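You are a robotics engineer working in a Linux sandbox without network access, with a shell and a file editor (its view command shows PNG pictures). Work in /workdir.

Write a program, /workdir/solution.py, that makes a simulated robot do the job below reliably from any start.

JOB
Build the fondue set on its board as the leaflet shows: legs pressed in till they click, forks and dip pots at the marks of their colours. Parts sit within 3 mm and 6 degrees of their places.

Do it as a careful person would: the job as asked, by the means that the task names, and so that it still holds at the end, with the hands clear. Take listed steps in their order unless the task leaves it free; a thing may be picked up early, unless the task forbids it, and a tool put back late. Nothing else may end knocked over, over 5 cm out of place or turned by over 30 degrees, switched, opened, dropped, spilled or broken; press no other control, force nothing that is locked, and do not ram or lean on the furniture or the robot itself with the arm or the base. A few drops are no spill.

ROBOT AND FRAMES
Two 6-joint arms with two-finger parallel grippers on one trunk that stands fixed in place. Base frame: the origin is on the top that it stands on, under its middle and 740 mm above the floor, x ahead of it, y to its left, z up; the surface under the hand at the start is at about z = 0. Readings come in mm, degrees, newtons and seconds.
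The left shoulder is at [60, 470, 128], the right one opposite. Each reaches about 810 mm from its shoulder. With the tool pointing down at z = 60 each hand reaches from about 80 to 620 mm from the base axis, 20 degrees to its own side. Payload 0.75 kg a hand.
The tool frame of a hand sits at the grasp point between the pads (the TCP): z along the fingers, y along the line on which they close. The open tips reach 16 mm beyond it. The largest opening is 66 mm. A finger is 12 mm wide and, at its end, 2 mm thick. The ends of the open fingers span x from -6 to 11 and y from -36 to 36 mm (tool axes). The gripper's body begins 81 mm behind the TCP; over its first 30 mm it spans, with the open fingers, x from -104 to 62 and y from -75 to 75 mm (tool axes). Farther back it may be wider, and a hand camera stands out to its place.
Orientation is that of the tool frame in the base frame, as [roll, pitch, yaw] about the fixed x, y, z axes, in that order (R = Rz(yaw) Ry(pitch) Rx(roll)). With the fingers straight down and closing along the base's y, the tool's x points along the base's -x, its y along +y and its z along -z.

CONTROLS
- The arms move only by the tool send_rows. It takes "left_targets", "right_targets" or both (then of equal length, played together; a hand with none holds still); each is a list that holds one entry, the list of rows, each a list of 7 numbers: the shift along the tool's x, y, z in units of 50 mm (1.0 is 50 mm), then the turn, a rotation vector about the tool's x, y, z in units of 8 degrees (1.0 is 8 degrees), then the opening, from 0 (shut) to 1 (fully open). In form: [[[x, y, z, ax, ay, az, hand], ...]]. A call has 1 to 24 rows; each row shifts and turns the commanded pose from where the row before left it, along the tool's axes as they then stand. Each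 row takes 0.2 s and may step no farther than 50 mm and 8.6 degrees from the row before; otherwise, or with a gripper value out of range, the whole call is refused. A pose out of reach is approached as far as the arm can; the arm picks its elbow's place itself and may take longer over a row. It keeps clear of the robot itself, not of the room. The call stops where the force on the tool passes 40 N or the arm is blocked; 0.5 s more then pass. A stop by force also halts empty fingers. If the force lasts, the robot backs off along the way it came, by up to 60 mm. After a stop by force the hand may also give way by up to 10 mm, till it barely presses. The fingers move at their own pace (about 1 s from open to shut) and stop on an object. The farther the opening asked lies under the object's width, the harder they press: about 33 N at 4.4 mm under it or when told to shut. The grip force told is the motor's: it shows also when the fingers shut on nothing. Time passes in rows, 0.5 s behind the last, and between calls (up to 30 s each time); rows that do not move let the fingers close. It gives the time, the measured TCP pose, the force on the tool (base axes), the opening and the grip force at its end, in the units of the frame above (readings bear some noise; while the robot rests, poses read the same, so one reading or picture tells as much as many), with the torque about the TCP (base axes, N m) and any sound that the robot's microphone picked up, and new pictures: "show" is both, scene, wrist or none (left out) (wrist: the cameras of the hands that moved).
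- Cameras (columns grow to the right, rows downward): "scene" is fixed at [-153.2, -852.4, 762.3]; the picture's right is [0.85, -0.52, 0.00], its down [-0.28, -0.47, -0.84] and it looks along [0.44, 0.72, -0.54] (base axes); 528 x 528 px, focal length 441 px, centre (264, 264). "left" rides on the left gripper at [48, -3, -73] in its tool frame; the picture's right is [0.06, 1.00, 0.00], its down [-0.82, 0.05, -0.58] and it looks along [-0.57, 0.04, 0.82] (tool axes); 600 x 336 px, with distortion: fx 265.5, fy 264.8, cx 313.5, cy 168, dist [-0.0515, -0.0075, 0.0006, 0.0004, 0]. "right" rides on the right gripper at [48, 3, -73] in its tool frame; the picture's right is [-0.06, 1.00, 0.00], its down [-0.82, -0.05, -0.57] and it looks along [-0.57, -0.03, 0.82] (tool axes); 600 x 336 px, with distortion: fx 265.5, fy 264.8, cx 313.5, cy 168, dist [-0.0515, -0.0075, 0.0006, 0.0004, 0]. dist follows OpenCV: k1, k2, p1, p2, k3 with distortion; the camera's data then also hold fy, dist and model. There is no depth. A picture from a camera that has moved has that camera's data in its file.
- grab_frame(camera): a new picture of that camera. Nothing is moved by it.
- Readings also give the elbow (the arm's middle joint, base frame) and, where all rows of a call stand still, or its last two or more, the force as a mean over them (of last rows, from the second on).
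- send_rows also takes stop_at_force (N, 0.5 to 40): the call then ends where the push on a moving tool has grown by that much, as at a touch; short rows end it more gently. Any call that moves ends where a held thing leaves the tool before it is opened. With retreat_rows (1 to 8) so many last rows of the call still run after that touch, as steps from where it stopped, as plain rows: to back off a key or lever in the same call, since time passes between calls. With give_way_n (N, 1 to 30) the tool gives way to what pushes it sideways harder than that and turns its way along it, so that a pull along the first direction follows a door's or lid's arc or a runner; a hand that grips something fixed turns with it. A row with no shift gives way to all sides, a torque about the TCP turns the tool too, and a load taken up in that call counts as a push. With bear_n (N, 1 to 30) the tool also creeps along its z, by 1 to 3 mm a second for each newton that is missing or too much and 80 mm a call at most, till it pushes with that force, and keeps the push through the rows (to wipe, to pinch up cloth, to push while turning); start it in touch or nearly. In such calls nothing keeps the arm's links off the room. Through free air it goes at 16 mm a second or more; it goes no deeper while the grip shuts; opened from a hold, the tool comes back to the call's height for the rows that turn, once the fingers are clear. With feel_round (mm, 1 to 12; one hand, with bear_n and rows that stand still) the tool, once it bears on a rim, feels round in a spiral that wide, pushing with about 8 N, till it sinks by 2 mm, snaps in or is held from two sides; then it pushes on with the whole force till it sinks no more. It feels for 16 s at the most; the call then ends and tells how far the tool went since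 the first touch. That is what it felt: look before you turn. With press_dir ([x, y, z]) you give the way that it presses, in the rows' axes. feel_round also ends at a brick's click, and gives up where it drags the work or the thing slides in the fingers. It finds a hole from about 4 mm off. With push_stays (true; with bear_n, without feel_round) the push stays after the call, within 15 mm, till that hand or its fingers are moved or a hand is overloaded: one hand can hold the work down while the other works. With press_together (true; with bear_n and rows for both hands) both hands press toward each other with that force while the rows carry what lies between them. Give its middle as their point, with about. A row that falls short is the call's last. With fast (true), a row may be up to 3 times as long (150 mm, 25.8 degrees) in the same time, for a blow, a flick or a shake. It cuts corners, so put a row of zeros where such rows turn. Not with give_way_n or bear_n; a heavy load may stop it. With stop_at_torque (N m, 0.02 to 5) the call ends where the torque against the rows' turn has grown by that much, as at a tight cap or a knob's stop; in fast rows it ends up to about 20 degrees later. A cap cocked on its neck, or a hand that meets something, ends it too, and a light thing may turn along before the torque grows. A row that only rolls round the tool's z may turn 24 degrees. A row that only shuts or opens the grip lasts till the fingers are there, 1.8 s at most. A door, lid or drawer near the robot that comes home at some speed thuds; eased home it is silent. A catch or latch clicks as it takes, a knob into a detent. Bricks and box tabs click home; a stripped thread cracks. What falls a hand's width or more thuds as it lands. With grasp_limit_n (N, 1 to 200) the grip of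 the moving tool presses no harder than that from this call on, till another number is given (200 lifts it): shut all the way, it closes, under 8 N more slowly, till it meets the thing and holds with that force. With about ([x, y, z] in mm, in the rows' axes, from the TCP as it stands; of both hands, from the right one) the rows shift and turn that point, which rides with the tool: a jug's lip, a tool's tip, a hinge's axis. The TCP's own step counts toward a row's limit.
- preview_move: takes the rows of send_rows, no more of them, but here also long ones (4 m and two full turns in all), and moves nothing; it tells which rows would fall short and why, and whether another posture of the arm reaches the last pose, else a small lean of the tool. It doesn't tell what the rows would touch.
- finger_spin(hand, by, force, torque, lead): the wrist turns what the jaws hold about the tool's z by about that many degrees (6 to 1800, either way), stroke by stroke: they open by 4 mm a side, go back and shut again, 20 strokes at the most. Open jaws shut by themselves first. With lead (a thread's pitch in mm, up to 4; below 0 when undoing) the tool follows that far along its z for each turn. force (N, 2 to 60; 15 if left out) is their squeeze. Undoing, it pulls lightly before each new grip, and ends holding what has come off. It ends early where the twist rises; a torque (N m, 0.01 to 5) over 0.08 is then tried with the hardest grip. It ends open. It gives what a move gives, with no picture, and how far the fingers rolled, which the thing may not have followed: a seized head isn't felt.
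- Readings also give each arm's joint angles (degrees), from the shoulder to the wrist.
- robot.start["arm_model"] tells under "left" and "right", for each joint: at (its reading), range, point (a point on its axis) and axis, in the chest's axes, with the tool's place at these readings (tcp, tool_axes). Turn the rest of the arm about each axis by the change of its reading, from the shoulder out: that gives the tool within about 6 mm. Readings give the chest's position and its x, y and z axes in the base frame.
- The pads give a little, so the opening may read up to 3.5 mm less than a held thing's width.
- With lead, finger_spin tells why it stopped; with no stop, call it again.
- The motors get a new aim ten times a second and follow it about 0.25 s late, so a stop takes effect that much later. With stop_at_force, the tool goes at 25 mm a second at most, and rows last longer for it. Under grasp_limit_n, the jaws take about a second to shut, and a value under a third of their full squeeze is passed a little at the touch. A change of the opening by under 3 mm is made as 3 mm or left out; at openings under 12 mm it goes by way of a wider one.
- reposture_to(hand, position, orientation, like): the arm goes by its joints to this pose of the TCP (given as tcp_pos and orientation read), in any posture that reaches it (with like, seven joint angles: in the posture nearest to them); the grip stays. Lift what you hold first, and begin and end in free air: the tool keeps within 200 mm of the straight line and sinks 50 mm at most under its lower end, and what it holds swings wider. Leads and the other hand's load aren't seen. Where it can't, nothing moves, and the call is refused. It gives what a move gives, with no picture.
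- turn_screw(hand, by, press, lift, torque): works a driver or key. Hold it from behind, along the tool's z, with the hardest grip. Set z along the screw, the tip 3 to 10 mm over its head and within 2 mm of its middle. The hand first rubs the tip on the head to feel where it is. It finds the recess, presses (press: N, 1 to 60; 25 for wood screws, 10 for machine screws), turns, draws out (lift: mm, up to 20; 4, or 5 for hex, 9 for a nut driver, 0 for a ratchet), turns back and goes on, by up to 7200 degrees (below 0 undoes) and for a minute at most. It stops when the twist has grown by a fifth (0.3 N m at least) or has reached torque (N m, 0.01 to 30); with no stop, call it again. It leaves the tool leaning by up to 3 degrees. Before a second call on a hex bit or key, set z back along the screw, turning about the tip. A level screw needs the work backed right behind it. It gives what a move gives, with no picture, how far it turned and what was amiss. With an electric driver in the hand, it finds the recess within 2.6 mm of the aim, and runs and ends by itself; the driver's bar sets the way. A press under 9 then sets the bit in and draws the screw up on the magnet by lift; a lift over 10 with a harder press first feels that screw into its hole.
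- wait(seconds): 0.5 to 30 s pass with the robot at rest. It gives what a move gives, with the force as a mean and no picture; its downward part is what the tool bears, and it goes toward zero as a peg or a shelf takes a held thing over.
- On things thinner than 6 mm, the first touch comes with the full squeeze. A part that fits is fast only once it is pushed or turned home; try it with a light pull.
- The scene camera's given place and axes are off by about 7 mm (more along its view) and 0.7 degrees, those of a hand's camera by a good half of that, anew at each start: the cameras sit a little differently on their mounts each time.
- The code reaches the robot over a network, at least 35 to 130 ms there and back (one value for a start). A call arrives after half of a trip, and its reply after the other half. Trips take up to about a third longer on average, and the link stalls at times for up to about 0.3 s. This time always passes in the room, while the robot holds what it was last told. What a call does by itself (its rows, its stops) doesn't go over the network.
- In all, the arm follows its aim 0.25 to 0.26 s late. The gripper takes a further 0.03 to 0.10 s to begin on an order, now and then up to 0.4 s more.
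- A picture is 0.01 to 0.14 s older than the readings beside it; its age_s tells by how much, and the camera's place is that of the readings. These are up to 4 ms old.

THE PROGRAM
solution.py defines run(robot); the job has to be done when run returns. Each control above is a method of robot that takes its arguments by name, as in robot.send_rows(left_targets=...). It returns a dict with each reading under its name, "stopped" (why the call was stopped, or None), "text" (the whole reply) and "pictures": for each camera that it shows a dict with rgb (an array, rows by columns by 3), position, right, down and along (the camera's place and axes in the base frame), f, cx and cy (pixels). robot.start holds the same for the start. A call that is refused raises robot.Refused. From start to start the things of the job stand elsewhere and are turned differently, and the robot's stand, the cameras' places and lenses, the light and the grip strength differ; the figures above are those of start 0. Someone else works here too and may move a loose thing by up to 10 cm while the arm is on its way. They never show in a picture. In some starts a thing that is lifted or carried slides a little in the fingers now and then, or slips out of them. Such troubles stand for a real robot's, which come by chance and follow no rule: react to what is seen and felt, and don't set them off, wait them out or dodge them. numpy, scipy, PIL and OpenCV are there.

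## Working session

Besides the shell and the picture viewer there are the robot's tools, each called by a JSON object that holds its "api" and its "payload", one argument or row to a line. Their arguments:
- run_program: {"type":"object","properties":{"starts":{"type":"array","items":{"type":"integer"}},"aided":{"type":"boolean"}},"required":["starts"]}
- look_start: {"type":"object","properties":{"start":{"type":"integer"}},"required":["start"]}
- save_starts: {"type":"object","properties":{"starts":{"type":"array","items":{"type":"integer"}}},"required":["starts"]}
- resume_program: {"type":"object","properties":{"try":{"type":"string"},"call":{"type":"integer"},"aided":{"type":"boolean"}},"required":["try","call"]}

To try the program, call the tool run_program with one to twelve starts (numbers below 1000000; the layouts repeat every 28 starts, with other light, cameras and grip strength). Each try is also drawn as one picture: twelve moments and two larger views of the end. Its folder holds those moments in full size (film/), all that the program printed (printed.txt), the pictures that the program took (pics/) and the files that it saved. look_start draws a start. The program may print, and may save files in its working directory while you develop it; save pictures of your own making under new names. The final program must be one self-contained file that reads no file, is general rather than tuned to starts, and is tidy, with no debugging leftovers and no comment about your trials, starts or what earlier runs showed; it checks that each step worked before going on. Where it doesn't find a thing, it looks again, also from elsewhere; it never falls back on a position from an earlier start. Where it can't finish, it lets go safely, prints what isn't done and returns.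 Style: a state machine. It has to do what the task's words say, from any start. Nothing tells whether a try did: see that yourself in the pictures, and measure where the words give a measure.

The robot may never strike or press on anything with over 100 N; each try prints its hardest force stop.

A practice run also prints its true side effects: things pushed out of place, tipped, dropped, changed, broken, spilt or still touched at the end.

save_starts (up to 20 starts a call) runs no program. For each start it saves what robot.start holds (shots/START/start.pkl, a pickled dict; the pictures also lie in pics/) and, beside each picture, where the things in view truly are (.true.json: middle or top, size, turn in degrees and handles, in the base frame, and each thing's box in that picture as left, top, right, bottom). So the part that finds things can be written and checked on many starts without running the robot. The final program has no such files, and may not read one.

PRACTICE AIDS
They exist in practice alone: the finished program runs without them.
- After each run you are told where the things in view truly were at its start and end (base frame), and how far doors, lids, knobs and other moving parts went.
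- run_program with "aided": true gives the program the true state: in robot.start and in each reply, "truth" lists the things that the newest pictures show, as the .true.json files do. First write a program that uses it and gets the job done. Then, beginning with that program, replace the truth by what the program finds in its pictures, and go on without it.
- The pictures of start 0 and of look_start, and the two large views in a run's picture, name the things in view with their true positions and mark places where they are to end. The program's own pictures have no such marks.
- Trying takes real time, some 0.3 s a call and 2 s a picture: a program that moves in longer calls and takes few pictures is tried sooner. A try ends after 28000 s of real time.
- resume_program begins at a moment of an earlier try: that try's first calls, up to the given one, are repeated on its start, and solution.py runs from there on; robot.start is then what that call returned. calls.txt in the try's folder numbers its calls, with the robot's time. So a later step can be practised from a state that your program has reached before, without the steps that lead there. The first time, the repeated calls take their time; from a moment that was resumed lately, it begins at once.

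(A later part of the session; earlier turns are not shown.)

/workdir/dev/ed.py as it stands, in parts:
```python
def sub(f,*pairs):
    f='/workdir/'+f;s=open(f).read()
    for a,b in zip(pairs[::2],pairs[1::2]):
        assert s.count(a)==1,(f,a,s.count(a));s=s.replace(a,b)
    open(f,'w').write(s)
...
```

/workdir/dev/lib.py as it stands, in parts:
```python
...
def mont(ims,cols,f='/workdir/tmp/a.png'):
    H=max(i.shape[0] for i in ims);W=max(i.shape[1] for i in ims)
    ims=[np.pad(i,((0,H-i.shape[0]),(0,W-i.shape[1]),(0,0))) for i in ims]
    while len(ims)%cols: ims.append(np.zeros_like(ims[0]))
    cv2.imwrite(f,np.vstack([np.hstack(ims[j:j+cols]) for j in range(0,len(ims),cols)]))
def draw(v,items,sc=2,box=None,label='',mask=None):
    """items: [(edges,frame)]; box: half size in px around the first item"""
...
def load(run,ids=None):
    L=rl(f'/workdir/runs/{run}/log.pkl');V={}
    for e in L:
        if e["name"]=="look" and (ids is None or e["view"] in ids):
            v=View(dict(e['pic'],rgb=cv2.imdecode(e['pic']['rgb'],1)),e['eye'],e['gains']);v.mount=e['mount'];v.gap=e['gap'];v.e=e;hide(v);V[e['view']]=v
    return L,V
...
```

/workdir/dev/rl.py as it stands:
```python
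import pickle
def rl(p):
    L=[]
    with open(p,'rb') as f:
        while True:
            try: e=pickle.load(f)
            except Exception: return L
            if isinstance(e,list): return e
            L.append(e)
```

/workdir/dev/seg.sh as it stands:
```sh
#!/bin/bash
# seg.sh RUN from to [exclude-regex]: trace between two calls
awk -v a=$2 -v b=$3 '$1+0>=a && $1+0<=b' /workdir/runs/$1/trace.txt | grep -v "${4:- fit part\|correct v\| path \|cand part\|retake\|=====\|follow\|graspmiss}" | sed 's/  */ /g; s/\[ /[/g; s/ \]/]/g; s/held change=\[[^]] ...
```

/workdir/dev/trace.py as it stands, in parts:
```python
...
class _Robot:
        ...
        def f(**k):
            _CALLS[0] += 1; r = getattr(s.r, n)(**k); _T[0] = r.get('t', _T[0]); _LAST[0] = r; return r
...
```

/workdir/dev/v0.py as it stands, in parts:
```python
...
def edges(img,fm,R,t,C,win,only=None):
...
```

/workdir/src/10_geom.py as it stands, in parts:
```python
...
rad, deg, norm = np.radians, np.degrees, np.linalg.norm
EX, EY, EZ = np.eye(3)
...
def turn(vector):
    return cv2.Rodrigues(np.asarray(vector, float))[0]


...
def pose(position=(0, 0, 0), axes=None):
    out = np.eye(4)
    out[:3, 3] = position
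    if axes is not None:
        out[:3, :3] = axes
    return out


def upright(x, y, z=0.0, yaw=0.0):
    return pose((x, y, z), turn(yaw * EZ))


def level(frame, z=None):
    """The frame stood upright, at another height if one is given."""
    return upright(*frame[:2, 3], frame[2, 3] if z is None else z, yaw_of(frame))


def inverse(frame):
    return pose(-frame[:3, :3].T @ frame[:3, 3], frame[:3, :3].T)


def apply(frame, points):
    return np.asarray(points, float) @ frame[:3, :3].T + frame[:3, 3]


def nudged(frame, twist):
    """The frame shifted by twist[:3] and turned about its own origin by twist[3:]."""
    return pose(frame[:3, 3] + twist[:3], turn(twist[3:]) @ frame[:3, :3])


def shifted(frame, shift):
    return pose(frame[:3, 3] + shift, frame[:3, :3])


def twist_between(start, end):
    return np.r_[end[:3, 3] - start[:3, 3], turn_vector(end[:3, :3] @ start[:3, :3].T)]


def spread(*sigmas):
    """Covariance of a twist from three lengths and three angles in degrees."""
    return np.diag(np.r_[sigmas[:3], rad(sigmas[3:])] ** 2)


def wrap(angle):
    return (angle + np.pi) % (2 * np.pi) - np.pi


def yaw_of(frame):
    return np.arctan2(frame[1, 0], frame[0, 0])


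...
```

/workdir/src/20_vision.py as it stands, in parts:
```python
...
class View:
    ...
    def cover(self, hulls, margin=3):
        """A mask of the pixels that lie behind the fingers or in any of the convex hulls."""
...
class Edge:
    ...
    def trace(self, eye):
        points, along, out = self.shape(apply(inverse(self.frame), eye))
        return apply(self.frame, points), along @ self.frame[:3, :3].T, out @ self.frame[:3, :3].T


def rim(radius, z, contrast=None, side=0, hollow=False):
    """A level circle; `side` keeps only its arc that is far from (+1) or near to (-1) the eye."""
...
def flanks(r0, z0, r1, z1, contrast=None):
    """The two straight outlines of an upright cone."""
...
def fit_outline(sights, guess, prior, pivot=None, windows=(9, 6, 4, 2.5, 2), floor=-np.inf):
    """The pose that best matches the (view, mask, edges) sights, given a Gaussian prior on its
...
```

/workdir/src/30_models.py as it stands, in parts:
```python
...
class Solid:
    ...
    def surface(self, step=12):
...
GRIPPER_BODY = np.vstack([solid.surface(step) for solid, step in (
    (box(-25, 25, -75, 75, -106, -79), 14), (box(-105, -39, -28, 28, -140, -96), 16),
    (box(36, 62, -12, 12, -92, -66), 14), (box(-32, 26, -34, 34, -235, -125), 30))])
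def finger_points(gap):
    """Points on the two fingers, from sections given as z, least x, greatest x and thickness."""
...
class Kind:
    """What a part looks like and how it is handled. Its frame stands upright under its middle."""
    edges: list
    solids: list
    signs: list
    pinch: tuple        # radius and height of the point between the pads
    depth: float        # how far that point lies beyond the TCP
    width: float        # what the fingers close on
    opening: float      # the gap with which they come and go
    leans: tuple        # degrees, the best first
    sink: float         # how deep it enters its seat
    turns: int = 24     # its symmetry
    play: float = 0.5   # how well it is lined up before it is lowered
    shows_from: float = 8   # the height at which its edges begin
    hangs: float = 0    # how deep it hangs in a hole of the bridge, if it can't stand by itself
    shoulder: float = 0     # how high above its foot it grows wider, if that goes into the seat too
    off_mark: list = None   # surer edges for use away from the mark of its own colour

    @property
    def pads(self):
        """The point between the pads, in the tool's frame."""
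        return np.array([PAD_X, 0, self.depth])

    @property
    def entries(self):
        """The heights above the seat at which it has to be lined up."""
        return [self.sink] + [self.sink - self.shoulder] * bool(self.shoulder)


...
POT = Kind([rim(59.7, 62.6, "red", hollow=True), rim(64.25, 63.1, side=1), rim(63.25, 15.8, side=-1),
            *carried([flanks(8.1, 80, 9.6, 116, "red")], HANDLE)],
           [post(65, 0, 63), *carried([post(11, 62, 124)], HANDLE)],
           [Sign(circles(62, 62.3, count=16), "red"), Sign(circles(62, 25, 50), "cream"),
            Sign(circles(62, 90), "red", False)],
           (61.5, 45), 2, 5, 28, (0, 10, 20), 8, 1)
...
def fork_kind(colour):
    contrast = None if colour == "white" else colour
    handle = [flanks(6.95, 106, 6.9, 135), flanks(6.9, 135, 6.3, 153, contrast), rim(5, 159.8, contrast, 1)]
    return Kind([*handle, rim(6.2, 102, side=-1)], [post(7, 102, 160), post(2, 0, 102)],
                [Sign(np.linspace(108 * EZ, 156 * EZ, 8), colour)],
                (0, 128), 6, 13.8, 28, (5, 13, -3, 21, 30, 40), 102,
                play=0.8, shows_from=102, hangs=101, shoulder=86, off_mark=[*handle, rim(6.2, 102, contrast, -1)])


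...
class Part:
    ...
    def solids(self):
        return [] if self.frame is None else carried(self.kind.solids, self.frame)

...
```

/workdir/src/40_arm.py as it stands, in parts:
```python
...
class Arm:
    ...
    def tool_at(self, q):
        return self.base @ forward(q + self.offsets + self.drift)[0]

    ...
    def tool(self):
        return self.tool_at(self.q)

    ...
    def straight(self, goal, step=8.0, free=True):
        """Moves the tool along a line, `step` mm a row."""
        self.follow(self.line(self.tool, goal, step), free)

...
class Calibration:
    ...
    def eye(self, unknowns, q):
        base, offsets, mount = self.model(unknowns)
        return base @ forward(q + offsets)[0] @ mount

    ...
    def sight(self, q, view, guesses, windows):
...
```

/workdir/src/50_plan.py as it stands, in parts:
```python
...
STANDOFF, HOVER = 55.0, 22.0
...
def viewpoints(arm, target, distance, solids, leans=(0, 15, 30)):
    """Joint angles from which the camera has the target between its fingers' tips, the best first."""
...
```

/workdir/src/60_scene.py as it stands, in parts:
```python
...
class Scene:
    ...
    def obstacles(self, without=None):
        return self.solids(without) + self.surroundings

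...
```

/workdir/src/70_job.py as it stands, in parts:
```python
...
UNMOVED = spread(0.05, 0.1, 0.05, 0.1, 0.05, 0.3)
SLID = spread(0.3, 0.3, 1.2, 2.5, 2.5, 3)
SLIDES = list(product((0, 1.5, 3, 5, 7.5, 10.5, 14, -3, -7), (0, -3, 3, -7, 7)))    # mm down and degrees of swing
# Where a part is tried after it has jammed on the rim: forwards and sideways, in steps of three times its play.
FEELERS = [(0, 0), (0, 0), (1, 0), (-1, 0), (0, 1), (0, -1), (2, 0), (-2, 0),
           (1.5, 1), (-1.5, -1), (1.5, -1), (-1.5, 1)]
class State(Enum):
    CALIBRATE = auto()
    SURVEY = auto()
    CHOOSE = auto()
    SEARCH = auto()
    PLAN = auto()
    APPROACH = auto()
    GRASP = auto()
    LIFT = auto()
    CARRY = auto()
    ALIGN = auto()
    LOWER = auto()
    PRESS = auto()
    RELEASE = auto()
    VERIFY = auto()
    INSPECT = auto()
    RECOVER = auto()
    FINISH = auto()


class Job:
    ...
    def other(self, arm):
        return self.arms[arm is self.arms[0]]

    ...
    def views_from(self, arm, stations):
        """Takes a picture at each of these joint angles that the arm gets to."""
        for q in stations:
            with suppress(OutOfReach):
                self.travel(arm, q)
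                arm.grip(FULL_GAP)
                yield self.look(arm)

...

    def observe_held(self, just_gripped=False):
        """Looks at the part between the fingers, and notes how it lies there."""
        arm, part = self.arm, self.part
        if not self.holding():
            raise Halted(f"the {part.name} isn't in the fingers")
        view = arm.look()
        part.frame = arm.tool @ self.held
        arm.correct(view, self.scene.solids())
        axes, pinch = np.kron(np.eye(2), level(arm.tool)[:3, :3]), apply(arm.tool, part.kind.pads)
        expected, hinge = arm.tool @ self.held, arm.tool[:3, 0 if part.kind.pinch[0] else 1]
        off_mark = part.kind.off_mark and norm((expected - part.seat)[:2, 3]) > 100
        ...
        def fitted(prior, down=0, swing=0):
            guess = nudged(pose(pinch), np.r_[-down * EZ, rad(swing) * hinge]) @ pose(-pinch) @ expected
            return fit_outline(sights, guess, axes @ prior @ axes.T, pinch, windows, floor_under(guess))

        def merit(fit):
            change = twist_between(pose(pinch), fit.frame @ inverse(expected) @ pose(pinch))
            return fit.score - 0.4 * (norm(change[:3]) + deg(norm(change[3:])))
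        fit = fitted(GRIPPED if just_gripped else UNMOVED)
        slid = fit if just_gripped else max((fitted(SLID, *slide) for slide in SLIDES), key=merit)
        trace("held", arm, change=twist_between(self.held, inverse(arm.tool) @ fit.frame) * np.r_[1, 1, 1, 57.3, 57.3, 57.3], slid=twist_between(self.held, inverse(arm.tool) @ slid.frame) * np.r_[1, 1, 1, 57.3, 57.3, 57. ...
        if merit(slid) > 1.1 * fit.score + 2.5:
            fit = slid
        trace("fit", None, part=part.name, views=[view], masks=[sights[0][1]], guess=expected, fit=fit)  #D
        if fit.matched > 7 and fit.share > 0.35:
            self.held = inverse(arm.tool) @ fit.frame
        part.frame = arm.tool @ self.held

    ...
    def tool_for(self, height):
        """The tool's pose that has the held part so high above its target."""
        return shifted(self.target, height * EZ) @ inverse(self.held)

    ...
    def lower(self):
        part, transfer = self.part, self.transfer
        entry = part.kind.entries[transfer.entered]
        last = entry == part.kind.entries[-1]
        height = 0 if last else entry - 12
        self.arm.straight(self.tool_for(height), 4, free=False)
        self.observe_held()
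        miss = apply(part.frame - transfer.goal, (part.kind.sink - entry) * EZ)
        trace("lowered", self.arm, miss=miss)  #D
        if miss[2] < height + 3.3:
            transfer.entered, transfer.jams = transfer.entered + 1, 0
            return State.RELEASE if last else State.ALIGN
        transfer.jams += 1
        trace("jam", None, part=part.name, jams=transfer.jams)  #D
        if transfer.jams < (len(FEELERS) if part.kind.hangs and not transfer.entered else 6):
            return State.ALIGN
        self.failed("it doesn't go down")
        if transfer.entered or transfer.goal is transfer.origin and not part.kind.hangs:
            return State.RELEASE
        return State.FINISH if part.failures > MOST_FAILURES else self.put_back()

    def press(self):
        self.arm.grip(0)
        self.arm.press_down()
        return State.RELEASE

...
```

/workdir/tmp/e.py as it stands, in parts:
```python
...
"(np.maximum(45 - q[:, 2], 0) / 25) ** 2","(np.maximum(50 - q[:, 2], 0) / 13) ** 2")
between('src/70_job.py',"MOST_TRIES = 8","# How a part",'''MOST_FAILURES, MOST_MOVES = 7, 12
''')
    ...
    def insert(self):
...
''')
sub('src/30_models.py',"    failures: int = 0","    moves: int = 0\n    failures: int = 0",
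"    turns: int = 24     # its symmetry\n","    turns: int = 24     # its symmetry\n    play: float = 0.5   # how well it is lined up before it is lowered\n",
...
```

```bash
cd /workdir; export OMP_NUM_THREADS=1 OPENBLAS_NUM_THREADS=1; cat > tmp/e1.py <<'E'
import sys,re;sys.path.insert(0,'dev')
from ed import *
sub('src/30_models.py','''    off_mark: list = None   # surer edges for use away from the mark of its own colour
''','''    off_mark: list = None   # surer edges for use away from the mark of its own colour
    stem: tuple = ()        # more edges, which show when it is seen from the side in the air
''','''play=0.8, shows_from=102, hangs=101, shoulder=86, off_mark=[*handle, rim(6.2, 102, contrast, -1)])''',
'''play=0.8, shows_from=102, hangs=101, shoulder=86, off_mark=[*handle, rim(6.2, 102, contrast, -1)],
                stem=(flanks(1.7, 30, 1.7, 82), flanks(4.2, 90, 4.2, 100)))''')
sub('src/70_job.py','''SLID = spread(0.3, 0.3, 1.2, 2.5, 2.5, 3)
SLIDES = list(product((0, 1.5, 3, 5, 7.5, 10.5, 14, -3, -7), (0, -3, 3, -7, 7)))    # mm down and degrees of swing
''','''SLID = spread(0.6, 0.3, 1.2, 0.8, 0.3, 3)
SWUNG = spread(0.3, 0.3, 1.2, 2.5, 2.5, 3)
SIGHTED = spread(1, 1, 1, 0.5, 2, 0.1)
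SLIDES = (0, 1.5, 3, 5, 7.5, 10.5, 14, -1.5, -3, -7)    # mm downwards
SWINGS = (0, -3, 3, -7, 7)                              # degrees
''','''    LOWER = auto()
''','''    LOWER = auto()
    SIGHT = auto()
''','''    def observe_held(self, just_gripped=False):
        """Looks at the part between the fingers, and notes how it lies there."""
''','''    def observe_held(self, just_gripped=False, touching=False):
        """Looks at the part between the fingers, and notes how it lies there. A part that hangs from them
        may slide at any time, but swings only where it touches something."""
''','''        slid = fit if just_gripped else max((fitted(SLID, *slide) for slide in SLIDES), key=merit)
''','''        hangs_free = part.kind.hangs and not (touching or self.transfer.entered)
        changes = product([SLID], SLIDES, [0]) if hangs_free else product([SWUNG], SLIDES, SWINGS)
        slid = fit if just_gripped else max((fitted(*change) for change in changes), key=merit)
''','''        self.arm.straight(self.tool_for(height), 4, free=False)
        self.observe_held()
''','''        self.arm.straight(self.tool_for(height), 4, free=False)
        self.observe_held(touching=True)
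''','''        if transfer.jams < (len(FEELERS) if part.kind.hangs and not transfer.entered else 6):
            return State.ALIGN
''','''        outside = part.kind.hangs and not transfer.entered
        if transfer.jams < (len(FEELERS) if outside else 6):
            return State.SIGHT if outside else State.ALIGN
''','''    def press(self):
''','''    def sight(self):
        """Lets the other arm's camera see from the side how far the jammed part has swung in the fingers."""
        arm, helper, part = self.arm, self.other(self.arm), self.part
        arm.straight(self.tool_for(part.kind.sink + HOVER))
        self.observe_held()
        pinch, hinge = apply(arm.tool, part.kind.pads), arm.tool[:3, 1]
        middle = (pinch + part.frame[:3, 3]) / 2

        def sideways(q):
            ray = middle - (helper.tool_at(q) @ helper.mount)[:3, 3]
            return abs(ray @ hinge) / norm(ray)
        stations = viewpoints(helper, middle, 250, self.scene.obstacles() + arm.solids, (30, 45, 15))
        trace("stations", helper, n=len(stations), side=np.round(sorted(map(sideways, stations))[::-1][:5], 2))  #D
        for view in self.views_from(helper, sorted(stations, key=sideways)[-1:]):
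            hand = [apply(arm.tool, hull) for hull in (*finger_points(arm.gap), GRIPPER_BODY)]
            sights = [(view, view.cover(hand), [*part.kind.edges, *part.kind.stem])]
            axes = np.kron(np.eye(2), level(arm.tool)[:3, :3])
            fits = [fit_outline(sights, swung(part.frame, pinch, rad(swing) * hinge), axes @ SIGHTED @ axes.T, pinch,
                                (4, 2.5, 2)) for swing in np.arange(-24, 25, 1.5)]
            fit = max(fits, key=lambda fit: fit.score)
            was, now = part.frame[:3, 3] - pinch, fit.frame[:3, 3] - pinch
            angle = np.arctan2(np.cross(was, now) @ hinge, was @ now)
            trace("fit", None, part=part.name, views=[view], masks=[sights[0][1]], guess=part.frame, fit=fit)  #D
            trace("sighted", helper, view=view, fit=fit, angle=deg(angle), scores=np.round([f.score for f in fits]).astype(int))  #D
            if fit.good:
                self.held = inverse(arm.tool) @ swung(part.frame, pinch, angle * hinge)
        return State.ALIGN

    def press(self):
''','''            guess = nudged(pose(pinch), np.r_[-down * EZ, rad(swing) * hinge]) @ pose(-pinch) @ expected
''','''            guess = shifted(swung(expected, pinch, rad(swing) * hinge), -down * EZ)
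''')
sub('src/10_geom.py','''def twist_between(''','''def swung(frame, pivot, vector):
    return pose(pivot, turn(vector)) @ pose(-pivot) @ frame


def twist_between(''')
E
python3 tmp/e1.py
cat > tmp/x_sight.py <<'E'
def experiment(job):
    state = State.SIGHT
    while state is not State.CHOOSE:
        trace("state", None, state=state, job=job)
        state = getattr(job, state.name.lower())()
E
python3 dev/build.py dev tmp/x_sight.py resume runs/024_start77 657 ALIGN
```

```text
resume at ALIGN purple fork 657
1950 lines
```

{"api": "resume_program", "payload": {
  "try": "024_start77",
  "call": 657,
  "aided": true
}}

```text
start 77: the program ran to its end; ended at 1099 s after 28 calls; force stops 0; side effects: none; picture: runs/025_start77/film.png
truly, at the start (base frame, mm): red fondue fork middle [372.0, 311.0, 106.0], turned -72.0 degrees; yellow fondue fork middle [408.0, 364.0, 106.0], turned -72.0 degrees; green fondue fork middle [420.0, 326.0, 106.0], turned -72.0 degrees; blue fondue fork middle [313.0, 334.0, 106.0], turned -72.0 degrees; white fondue fork middle [325.0, 296.0, 106.0], turned -72.0 degrees; purple fondue fork middle [360.0, 349.0, 106.0], turned -72.0 degrees; trivet ring middle [250.0, 109.0, 21.0], turned -102.0 degrees; spirit burner middle [525.0, 124.0, 18.0], turned -171.0 degrees; brass snuffer middle [385.0, 121.0, 12.0], turned -87.0 degrees; fondue pot middle [164.0, -649.0, 32.0], turned 165.0 degrees; fondue pot lid middle [626.0, -585.0, 20.0], turned -26.0 degrees; green dip pot middle [416.0, -541.0, 19.0], turned 102.0 degrees; yellow dip pot middle [223.0, -484.0, 19.0], turned -66.0 degrees; blue dip pot middle [320.0, -469.0, 19.0], turned -75.0 degrees; burner stand leg middle [328.0, 251.0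, 53.0], turned -72.0 degrees; burner stand leg middle [386.0, 269.0, 53.0], turned -72.0 degrees
truly, at the end (base frame, mm): red fondue fork middle [372.0, 311.0, 106.0], turned -72.0 degrees; yellow fondue fork middle [408.0, 364.0, 106.0], turned -72.0 degrees; green fondue fork middle [420.0, 326.0, 106.0], turned -72.0 degrees; blue fondue fork middle [312.0, 334.0, 106.0], turned -72.0 degrees; white fondue fork middle [325.0, 296.0, 106.0], turned -72.0 degrees; purple fondue fork middle [370.0, -65.0, 109.0], turned -60.0 degrees; trivet ring middle [320.0, -200.0, 96.0], turned -90.0 degrees; spirit burner middle [321.0, -200.0, 29.0], turned 128.0 degrees; brass snuffer middle [321.0, -199.0, 52.0], turned -176.0 degrees; fondue pot middle [349.0, -197.0, 124.0], turned -86.0 degrees; fondue pot lid middle [320.0, -200.0, 168.0], turned 18.0 degrees; green dip pot middle [253.0, -354.0, 30.0], turned 143.0 degrees; yellow dip pot middle [320.0, -354.0, 30.0], turned -16.0 degrees; blue dip pot middle [388.0, -355.0, 30.0], turned -1.0 degrees; burner stand leg middle [287.0, -143.0, 56.0], turned 130.0 degrees; burner stand leg middle [287.0, -257.0, 56.0], turned 138.0 degrees
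```

```bash
cd /workdir; export OMP_NUM_THREADS=1 OPENBLAS_NUM_THREADS=1; W=260 bash dev/seg.sh 025_start77 657 700 ' fit part\|retake\|follow\|graspmiss\| send ' | head -40; python3 - <<'E'
import sys;sys.path.insert(0,'/workdir/dev')
from lib import *
L=rl('runs/025_start77/log.pkl');e=[e for e in L if e['name']=='sighted'][0];_,V=load('025_start77',[e['view']]);v=V[e['view']]
f=[x for x in L if x['name']=='fit' and x['views']==[e['view']]][0];v.eye=f['eyes'][0];k=fork_kind('purple');m=np.unpackbits(f['masks'][0])[:336*600].reshape(336,600)
mont([draw(v,[],sc=1.1),draw(v,[([*k.edges,*k.stem],f['fit']['frame'])],sc=3,box=80,mask=m)],2)
E
```

```text
657 ===== SIGHT purple fork cpu 1
659 l correct v0 m2 s1.00 [-0.09 -0.02 -0.06 0.01 0.02 -0.01] drift [0. -0. -0. 0. -0. 0.]
659 l held slid=[0.37 0.73 -0.38 -0.11 0.03 0.36] scores=[25.1 27.18 0.75 0.86] took=False v=0
659 r stations n=4 side=[0.91 0.88 0.88 0.]
659 r path short=-0.39 effort=6 rise=467.98
662 r correct v1 m88 s0.99 [0.36 -0.05 0.07 -0.14 -0.18 0.11] drift [0. -0.01 0. -0. 0.02 -0.02]
662 r sighted view=1 fit=[[46.89 141.88 150.21] r[3.17 0.71 30.13] m68 s0.92] angle=1.62 scores=[22 23 25 30 31 28 30 35 29 29 28 35 39 42 44 49 49 63 64 35 35 16 17 17 17 17 14 11 10 10 9 7 6]
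662 ===== ALIGN purple fork cpu 2
664 l correct v2 m2 s1.00 [0.05 0.01 0.03 -0. -0.01 0.] drift [0. -0. -0. 0. -0. 0.]
664 l held slid=[0.07 0.24 -0.3 0.06 0.03 0.2] scores=[19.67 19.88 0.61 0.61] took=False v=2
664 l aligned miss=[-1.44 -2.02 110.09]
666 l correct v3 m2 s1.00 [0.13 0.03 0.09 -0.01 -0.03 0.01] drift [0. -0. -0. 0. -0. 0.]
666 l held slid=[0.09 0.39 -0.54 -0.07 0.03 0.17] scores=[19.32 19.4 0.58 0.6] took=False v=3
666 l aligned miss=[2.11 1.95 110.72]
668 l correct v4 m2 s1.00 [0.05 0.01 0.04 -0. -0.01 0.] drift [0. -0. -0. 0. -0. 0.]
668 l held slid=[0.05 0.39 -0.3 -0.05 0.03 0.19] scores=[19.78 19.99 0.61 0.6] took=False v=4
668 l aligned miss=[-1.59 -0.83 109.42]
670 l correct v5 m2 s1.00 [0. 0. 0. 0. -0.01 -0.01] drift [0. -0. -0. 0. -0. 0.]
670 l held slid=[-0.18 0.43 0.57 0.01 -0.04 0.26] scores=[18.86 24.27 0.56 0.72] took=True v=5
670 l aligned miss=[3.15 0.58 109.16]
672 l correct v6 m2 s1.00 [0.2 0.05 0.14 -0.01 -0.04 0.02] drift [0. -0. -0. 0. -0. 0.]
672 l held slid=[0.12 -0.06 -0.59 0.02 0.04 -0.] scores=[19.24 19.46 0.58 0.58] took=False v=6
672 l aligned miss=[-1.1 -0.62 110.42]
672 ===== LOWER purple fork cpu 3
674 l correct v7 m3 s1.00 [0.06 0.02 0.04 0. -0.02 -0.01] drift [0. -0. -0. 0. -0. 0.]
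674 l held slid=[-1.57 -0.15 1.3 0.02 -0.95 -0.05] scores=[18.6 24.22 0.56 0.67] took=True v=7
674 l lowered miss=[1.08 -1.3 89.77]
674 ===== ALIGN purple fork cpu 3
676 l correct v8 m43 s0.96 [-0.18 -0.18 -0.68 0.13 -0.12 -0.14] drift [0. -0. -0. 0. -0. 0.]
676 l held slid=[-0.91 0.11 0.97 0.15 -0.56 0.18] scores=[25.13 22.59 0.75 0.63] took=False v=8
676 l aligned miss=[0.4 0.96 24.24]
678 l correct v9 m40 s0.98 [-0.28 -0.37 -0.07 -0.04 -0. -0.01] drift [-0.05 0.05 0.01 0.1 -0.02 0.11]
678 l held slid=[-0.6 -0.06 0.7 0.13 -0.38 0.07] scores=[25.06 23.24 0.69 0.69] took=False v=9
678 l aligned miss=[-0.81 -0.92 23.72]
680 l correct v10 m48 s0.96 [0.05 -0.03 -0. 0. -0.03 0.01] drift [-0.09 0.07 0.01 0.11 -0.07 0.06]
680 l held slid=[1.17 -0.23 -1.36 0.1 0.69 -0.03] scores=[27.69 27.35 0.86 0.81] took=False v=10
680 l aligned miss=[-0.71 0.35 22.06]
680 ===== LOWER purple fork cpu 4
682 l correct v11 m58 s0.78 [-0.19 -0.28 -0. -0.04 0.04 0.05] drift [-0.08 0.07 0.01 0.13 -0.07 0.03]
682 l held slid=[0.64 -0.77 -0.9 0.35 0.37 -0.12] scores=[25.71 26.74 0.78 0.78] took=False v=11
```

View /workdir/tmp/a.png

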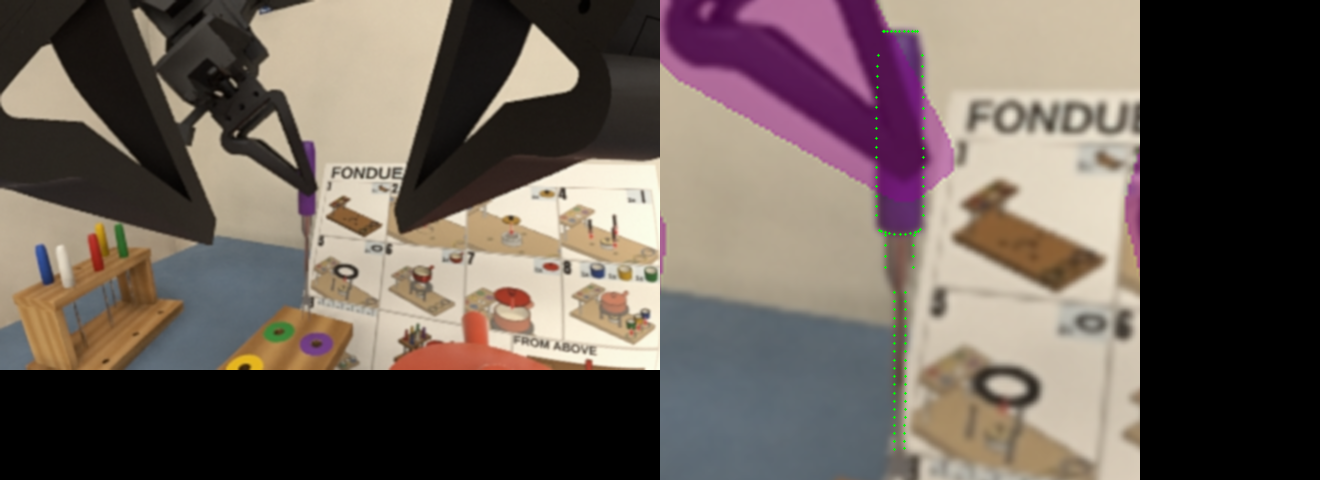

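```bash
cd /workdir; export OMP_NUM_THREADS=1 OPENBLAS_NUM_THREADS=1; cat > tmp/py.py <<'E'
import sys;sys.path.insert(0,'/workdir/dev')
from lib import *
for r in sorted(glob.glob('runs/'+sys.argv[1])):
    L=rl(r+'/log.pkl');T={e['view']:e['truth'] for e in L if e['name']=='look'};st=pt=None;o=[];last=None
    for e in L:
        if e['name']=='state': st,pt=e['state'],e['part']
        if e['name']=='fit' and e['part']=='pot' and pt=='pot':
            t=[t for t in T[e['views'][-1]] or [] if t['name']=='fondue pot']
            if t:
                x=(st[:2],e['views'][-1],deg(wrap(yaw_of(e['fit']['frame'])-rad(t[0]['yaw']+90))),t[0]['yaw']+90)
                if o and o[-1][0]==x[0]: o[-1]=x
                else: o.append(x)
    print(r[5:8],r[-2:],' '.join(f"{a}{c:+.1f}"+(f"({d:.0f})" if a in('AP','GR','LI','LO','VE') else '') for a,b,c,d in o))
E
python3 tmp/py.py '02[24]_*'; W=200 bash dev/seg.sh 024_start77 497 520 'correct v\|retake\|follow\|graspmiss\| send \|cand \| path' | cut -c1-150 | head -24
```

```text
022 57 AP-0.1(-76) GR+0.9(-77) SE+17.0 AP-0.2(-77) GR-0.7(-76) LI-1.2(-74) CA-0.9 AL-1.0 LO-1.1(1) VE-0.3(1) AP-0.6(1) GR-0.6(1) LI-0.9(2) CA-0.8 AL-0.1 LO+0.0(0) VE+0.8(0)
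022 61 AP-0.5(259) GR-0.5(259) LI-0.5(260) CA+0.0 AL-0.3 LO-0.5(-59) VE-0.5(-59) AP-0.2(-59) GR+1.5(-59) LI+2.0(-59) CA+1.8 AL+2.0 LO+2.1(-2) VE+0.3(-2)
022 62 AP+0.0(170) GR-1.2(172) LI-0.1(173) CA-0.6 AL-0.1 LO-0.8(1) VE-0.4(1)
022 63 AP-0.1(269) GR-1.2(-88) LI-0.1(-88) CA-1.9 AL-2.1 LO-1.9(3) VE-0.7(3)
022 64 AP-0.2(82) GR+1.6(79) LI+0.8(78) CA+0.7 AL+0.9 LO-0.0(30) VE-0.1(30) AP-0.4(30) GR-0.7(33) LI-0.6(34) CA-0.6 AL-0.4 LO-0.8(1) VE-0.2(1)
022 65 AP-0.1(-84) GR+0.2(-86) LI-0.4(-86) CA+0.3 AL+0.1 LO+1.0(-1) VE+0.5(-1)
022 67 AP-0.7(-34) GR-2.1(-31) LI-2.6(-30) CA-2.1 AL-1.2 LO-1.4(-29) VE-0.5(-29) AP-1.0(-29) GR-1.2(-27) LI-1.4(-26) CA-1.3 AL-1.1 LO-1.6(2) VE-0.2(2)
022 69 
024 71 AP-0.8(-88) GR+0.3(-88) LI+0.6(-88) CA+1.0 AL+0.3 LO+0.4(-45) VE+0.2(-46) AP+0.5(-46) GR-1.9(-44) LI-1.8(-43) CA-2.0 AL-2.3 LO-1.9(2) VE+0.3(2)
024 72 AP-0.5(199) GR-3.1(202) LI-1.0(202) CA-0.0 AL-0.4 LO-0.0(0) VE-0.1(0)
024 73 AP+0.2(141) GR+2.3(139) LI+0.6(138) CA+0.9 AL+0.5 LO+0.6(-1) VE+0.1(-2)
024 74 AP+0.2(86) GR+1.3(84) LI+0.2(84) CA+0.9 AL+0.8 LO+0.2(0) VE-0.3(0)
024 75 AP-0.4(125) GR+0.9(123) LI-0.0(122) CA+0.2 AL-0.1 LO-0.6(16) VE-0.5(16) AP-0.4(16) GR-0.1(15) LI-0.1(13) CA+2.5 AL+2.9 LO+2.9(-3) VE+0.7(-3)
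024 76 AP-0.0(116) GR-1.0(117) SE-123.3 AP+0.2(117) GR+0.7(117) LI+1.3(116) CA+1.3 AL+1.0 LO+0.6(-1) VE-0.6(-1)
024 77 AP-0.2(255) GR-3.5(257) LI-4.1(258) CA-3.9 AL-3.5 LO-3.6(4) VE-0.5(4) SE-116.7
024 78 AP-0.9(266) GR-0.8(266) LI-0.4(266) CA-0.0 AL+0.1 LO+0.0(-45) VE+1.1(-45) AP+0.6(-45) GR-1.6(-43) LI-0.7(-42) CA+0.1 AL-0.4 LO+0.1(0) VE+0.3(0)
498 r held slid=[-0.97 -1.56 2.31 2.5 -1.19 0.28] scores=[42.83 47.64 0.47 0.52] took=False v=189
498 fit part=pot views=[189] guess=[[-0.26 0.45 108.26] r[-0.09 0.04 0.46]] fit=[[-0.26 0.47 108.23] r[-0.08 0.06 0.47] m45 s0.47]
498 r aligned miss=[-0.26 0.47 15.93]
498 ===== LOWER pot cpu 58
500 r held slid=[-0.33 1.53 -2.55 -1.6 1.29 -1.4] scores=[43.95 50.28 0.49 0.56] took=False v=190
500 fit part=pot views=[190] guess=[[0.07 -0.11 92.78] r[-0.11 -0.08 -0.02]] fit=[[0.56 0.12 93.13] r[-0.24 -0.34 0.37] m47 s0.49]
500 r lowered miss=[0.56 0.12 0.83]
500 ===== RELEASE pot cpu 59
502 ===== VERIFY pot cpu 59
503 fit part=pot views=[191] guess=[[0. 0. 92.3] r[0. 0. 0.]] fit=[[-0.67 1.68 92.6] r[-0.19 0.13 3.11] m155 s0.92]
503 fit part=pot views=[191] guess=[[0. 0. 92.3] r[0. 0. 0.]] fit=[[-0.59 1.75 92.57] r[-0.08 0.05 3.12] m155 s0.92]
506 fit part=pot views=[192] guess=[[-0.59 1.75 92.57] r[-0.08 0.05 3.12]] fit=[[-1.24 0.9 93.43] r[-0.34 1.31 3.89] m172 s0.86]
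506 fit part=pot views=[192] guess=[[-0.59 1.75 92.57] r[-0.08 0.05 3.12]] fit=[[-0.34 1.35 93.07] r[0.03 0.17 3.6] m167 s0.85]
506 r handle score=0.74 turned=[[-0.34 1.35 93.07] r[0. 0. 3.]] view=192
508 fit part=pot views=[193] guess=[[-0.59 1.75 92.57] r[-0.08 0.05 3.12]] fit=[[-0.71 1.04 93.06] r[-0.04 -0.01 3.12] m201 s0.97]
508 fit part=pot views=[193] guess=[[-0.59 1.75 92.57] r[-0.08 0.05 3.12]] fit=[[-0.64 1.16 92.76] r[-0.02 0.02 2.07] m200 s0.97]
508 r handle score=0.55 turned=[[-0.64 1.16 92.76] r[0. 0. -42.]] view=193
510 fit part=pot views=[194] guess=[[-0.59 1.75 92.57] r[-0.08 0.05 3.12]] fit=[[-0.47 0.74 93.18] r[-1.04 -0.18 3.24] m206 s0.99]
510 fit part=pot views=[194] guess=[[-0.59 1.75 92.57] r[-0.08 0.05 3.12]] fit=[[-0.55 1.46 93.01] r[-0.15 -0.05 3.25] m206 s0.99]
510 r handle score=0.72 turned=[[-0.55 1.46 93.01] r[0. 0. 2.]] view=194
512 fit part=pot views=[195] guess=[[-0.59 1.75 92.57] r[-0.08 0.05 3.12]] fit=[[-0.83 1.14 93.1] r[0.25 0.42 3.6] m228 s0.96]
512 fit part=pot views=[195] guess=[[-0.59 1.75 92.57] r[-0.08 0.05 3.12]] fit=[[-0.42 1.04 92.72] r[0. 0.07 3.5] m226 s0.95]
512 r handle score=0.65 turned=[[-0.42 1.04 92.72] r[0. 0. 8.]] view=195
512 failed part=pot reason=not seen at its place
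```

```bash
cd /workdir; export OMP_NUM_THREADS=1 OPENBLAS_NUM_THREADS=1; cat > tmp/hd.py <<'E'
import sys;sys.path.insert(0,'/workdir/dev')
from lib import *
HE=POT.edges[3:];ims=[]
for r in sorted(glob.glob('runs/02[24]_*')):
    L=rl(r+'/log.pkl');H=[e for e in L if e['name']=='handle' and e['turned'] is not None];_,V=load(r[5:],[e['view'] for e in H]);o=[]
    for e in H:
        v=V[e['view']];v.eye=e['eye'];t=[t for t in v.e['truth'] if t['name']=='fondue pot'][0];ty=rad(t['yaw']+90);fr=e['turned']
        mask=v.cover([apply(fr,POT.solids[0].surface())],1)
        fits=[fit_outline([(v,mask,HE)],upright(*fr[:3,3],rad(a)),spread(.5,.5,.5,.2,.2,3),None,(6,4,2.5,2)) for a in range(0,360,5)]
        er=np.array([abs(deg(wrap(yaw_of(f.frame)-ty))) for f in fits]);sc=np.array([f.score for f in fits]);b=fits[np.argmax(sc*(er<4))]
        o.append(f"{e['score']:.2f}/{deg(wrap(yaw_of(fr)-ty)):.0f}:{b.score:.0f}of{b.shown}v{sc[er>6].max():.0f}")
        if e['score']<.8: ims.append(draw(v,[(POT.edges,b.frame)],sc=1,label=e['view']))
    print(r[-2:],*o)
mont(ims,2)
E
python3 tmp/hd.py
```

```text
57 1.00/0:20of28v11 1.00/1:21of28v11 0.95/5:26of28v5 0.95/-2:23of28v6 1.00/0:20of28v6
61 1.00/0:15of26v8 1.00/0:18of28v12 1.00/-0:20of28v12 1.00/0:20of28v6
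62 1.00/1:16of28v1 1.00/1:21of28v1
63 1.00/1:22of28v11 1.00/0:21of28v1
64 1.00/0:22of28v11 1.00/-2:28of28v4 0.95/-1:24of28v7 1.00/-1:20of28v6
65 1.00/-0:21of28v11 1.00/1:21of28v6
67 1.00/1:20of28v13 0.95/0:23of28v14 1.00/-2:22of28v5 1.00/-1:20of28v6
69
71 1.00/0:18of28v11 1.00/-4:22of28v12 1.00/0:20of27v7 1.00/0:20of28v6
72 1.00/0:17of28v3 1.00/1:21of28v4
73 1.00/-1:14of26v9 0.95/1:21of28v5
74 1.00/0:20of28v11 1.00/1:20of28v5
75 1.00/-1:20of28v14 1.00/0:24of28v2 1.00/-2:19of28v7 1.00/0:21of28v6
76 1.00/-1:18of28v14 1.00/-1:18of28v14 1.00/0:21of28v6
77 1.00/2:21of28v13 0.74/-1:25of28v2 0.55/-46:0of0v6 0.72/-2:27of28v3 0.65/4:23of27v4
78 1.00/0:17of27v9 1.00/3:18of28v12 0.95/1:17of28v13 1.00/0:20of28v6
```

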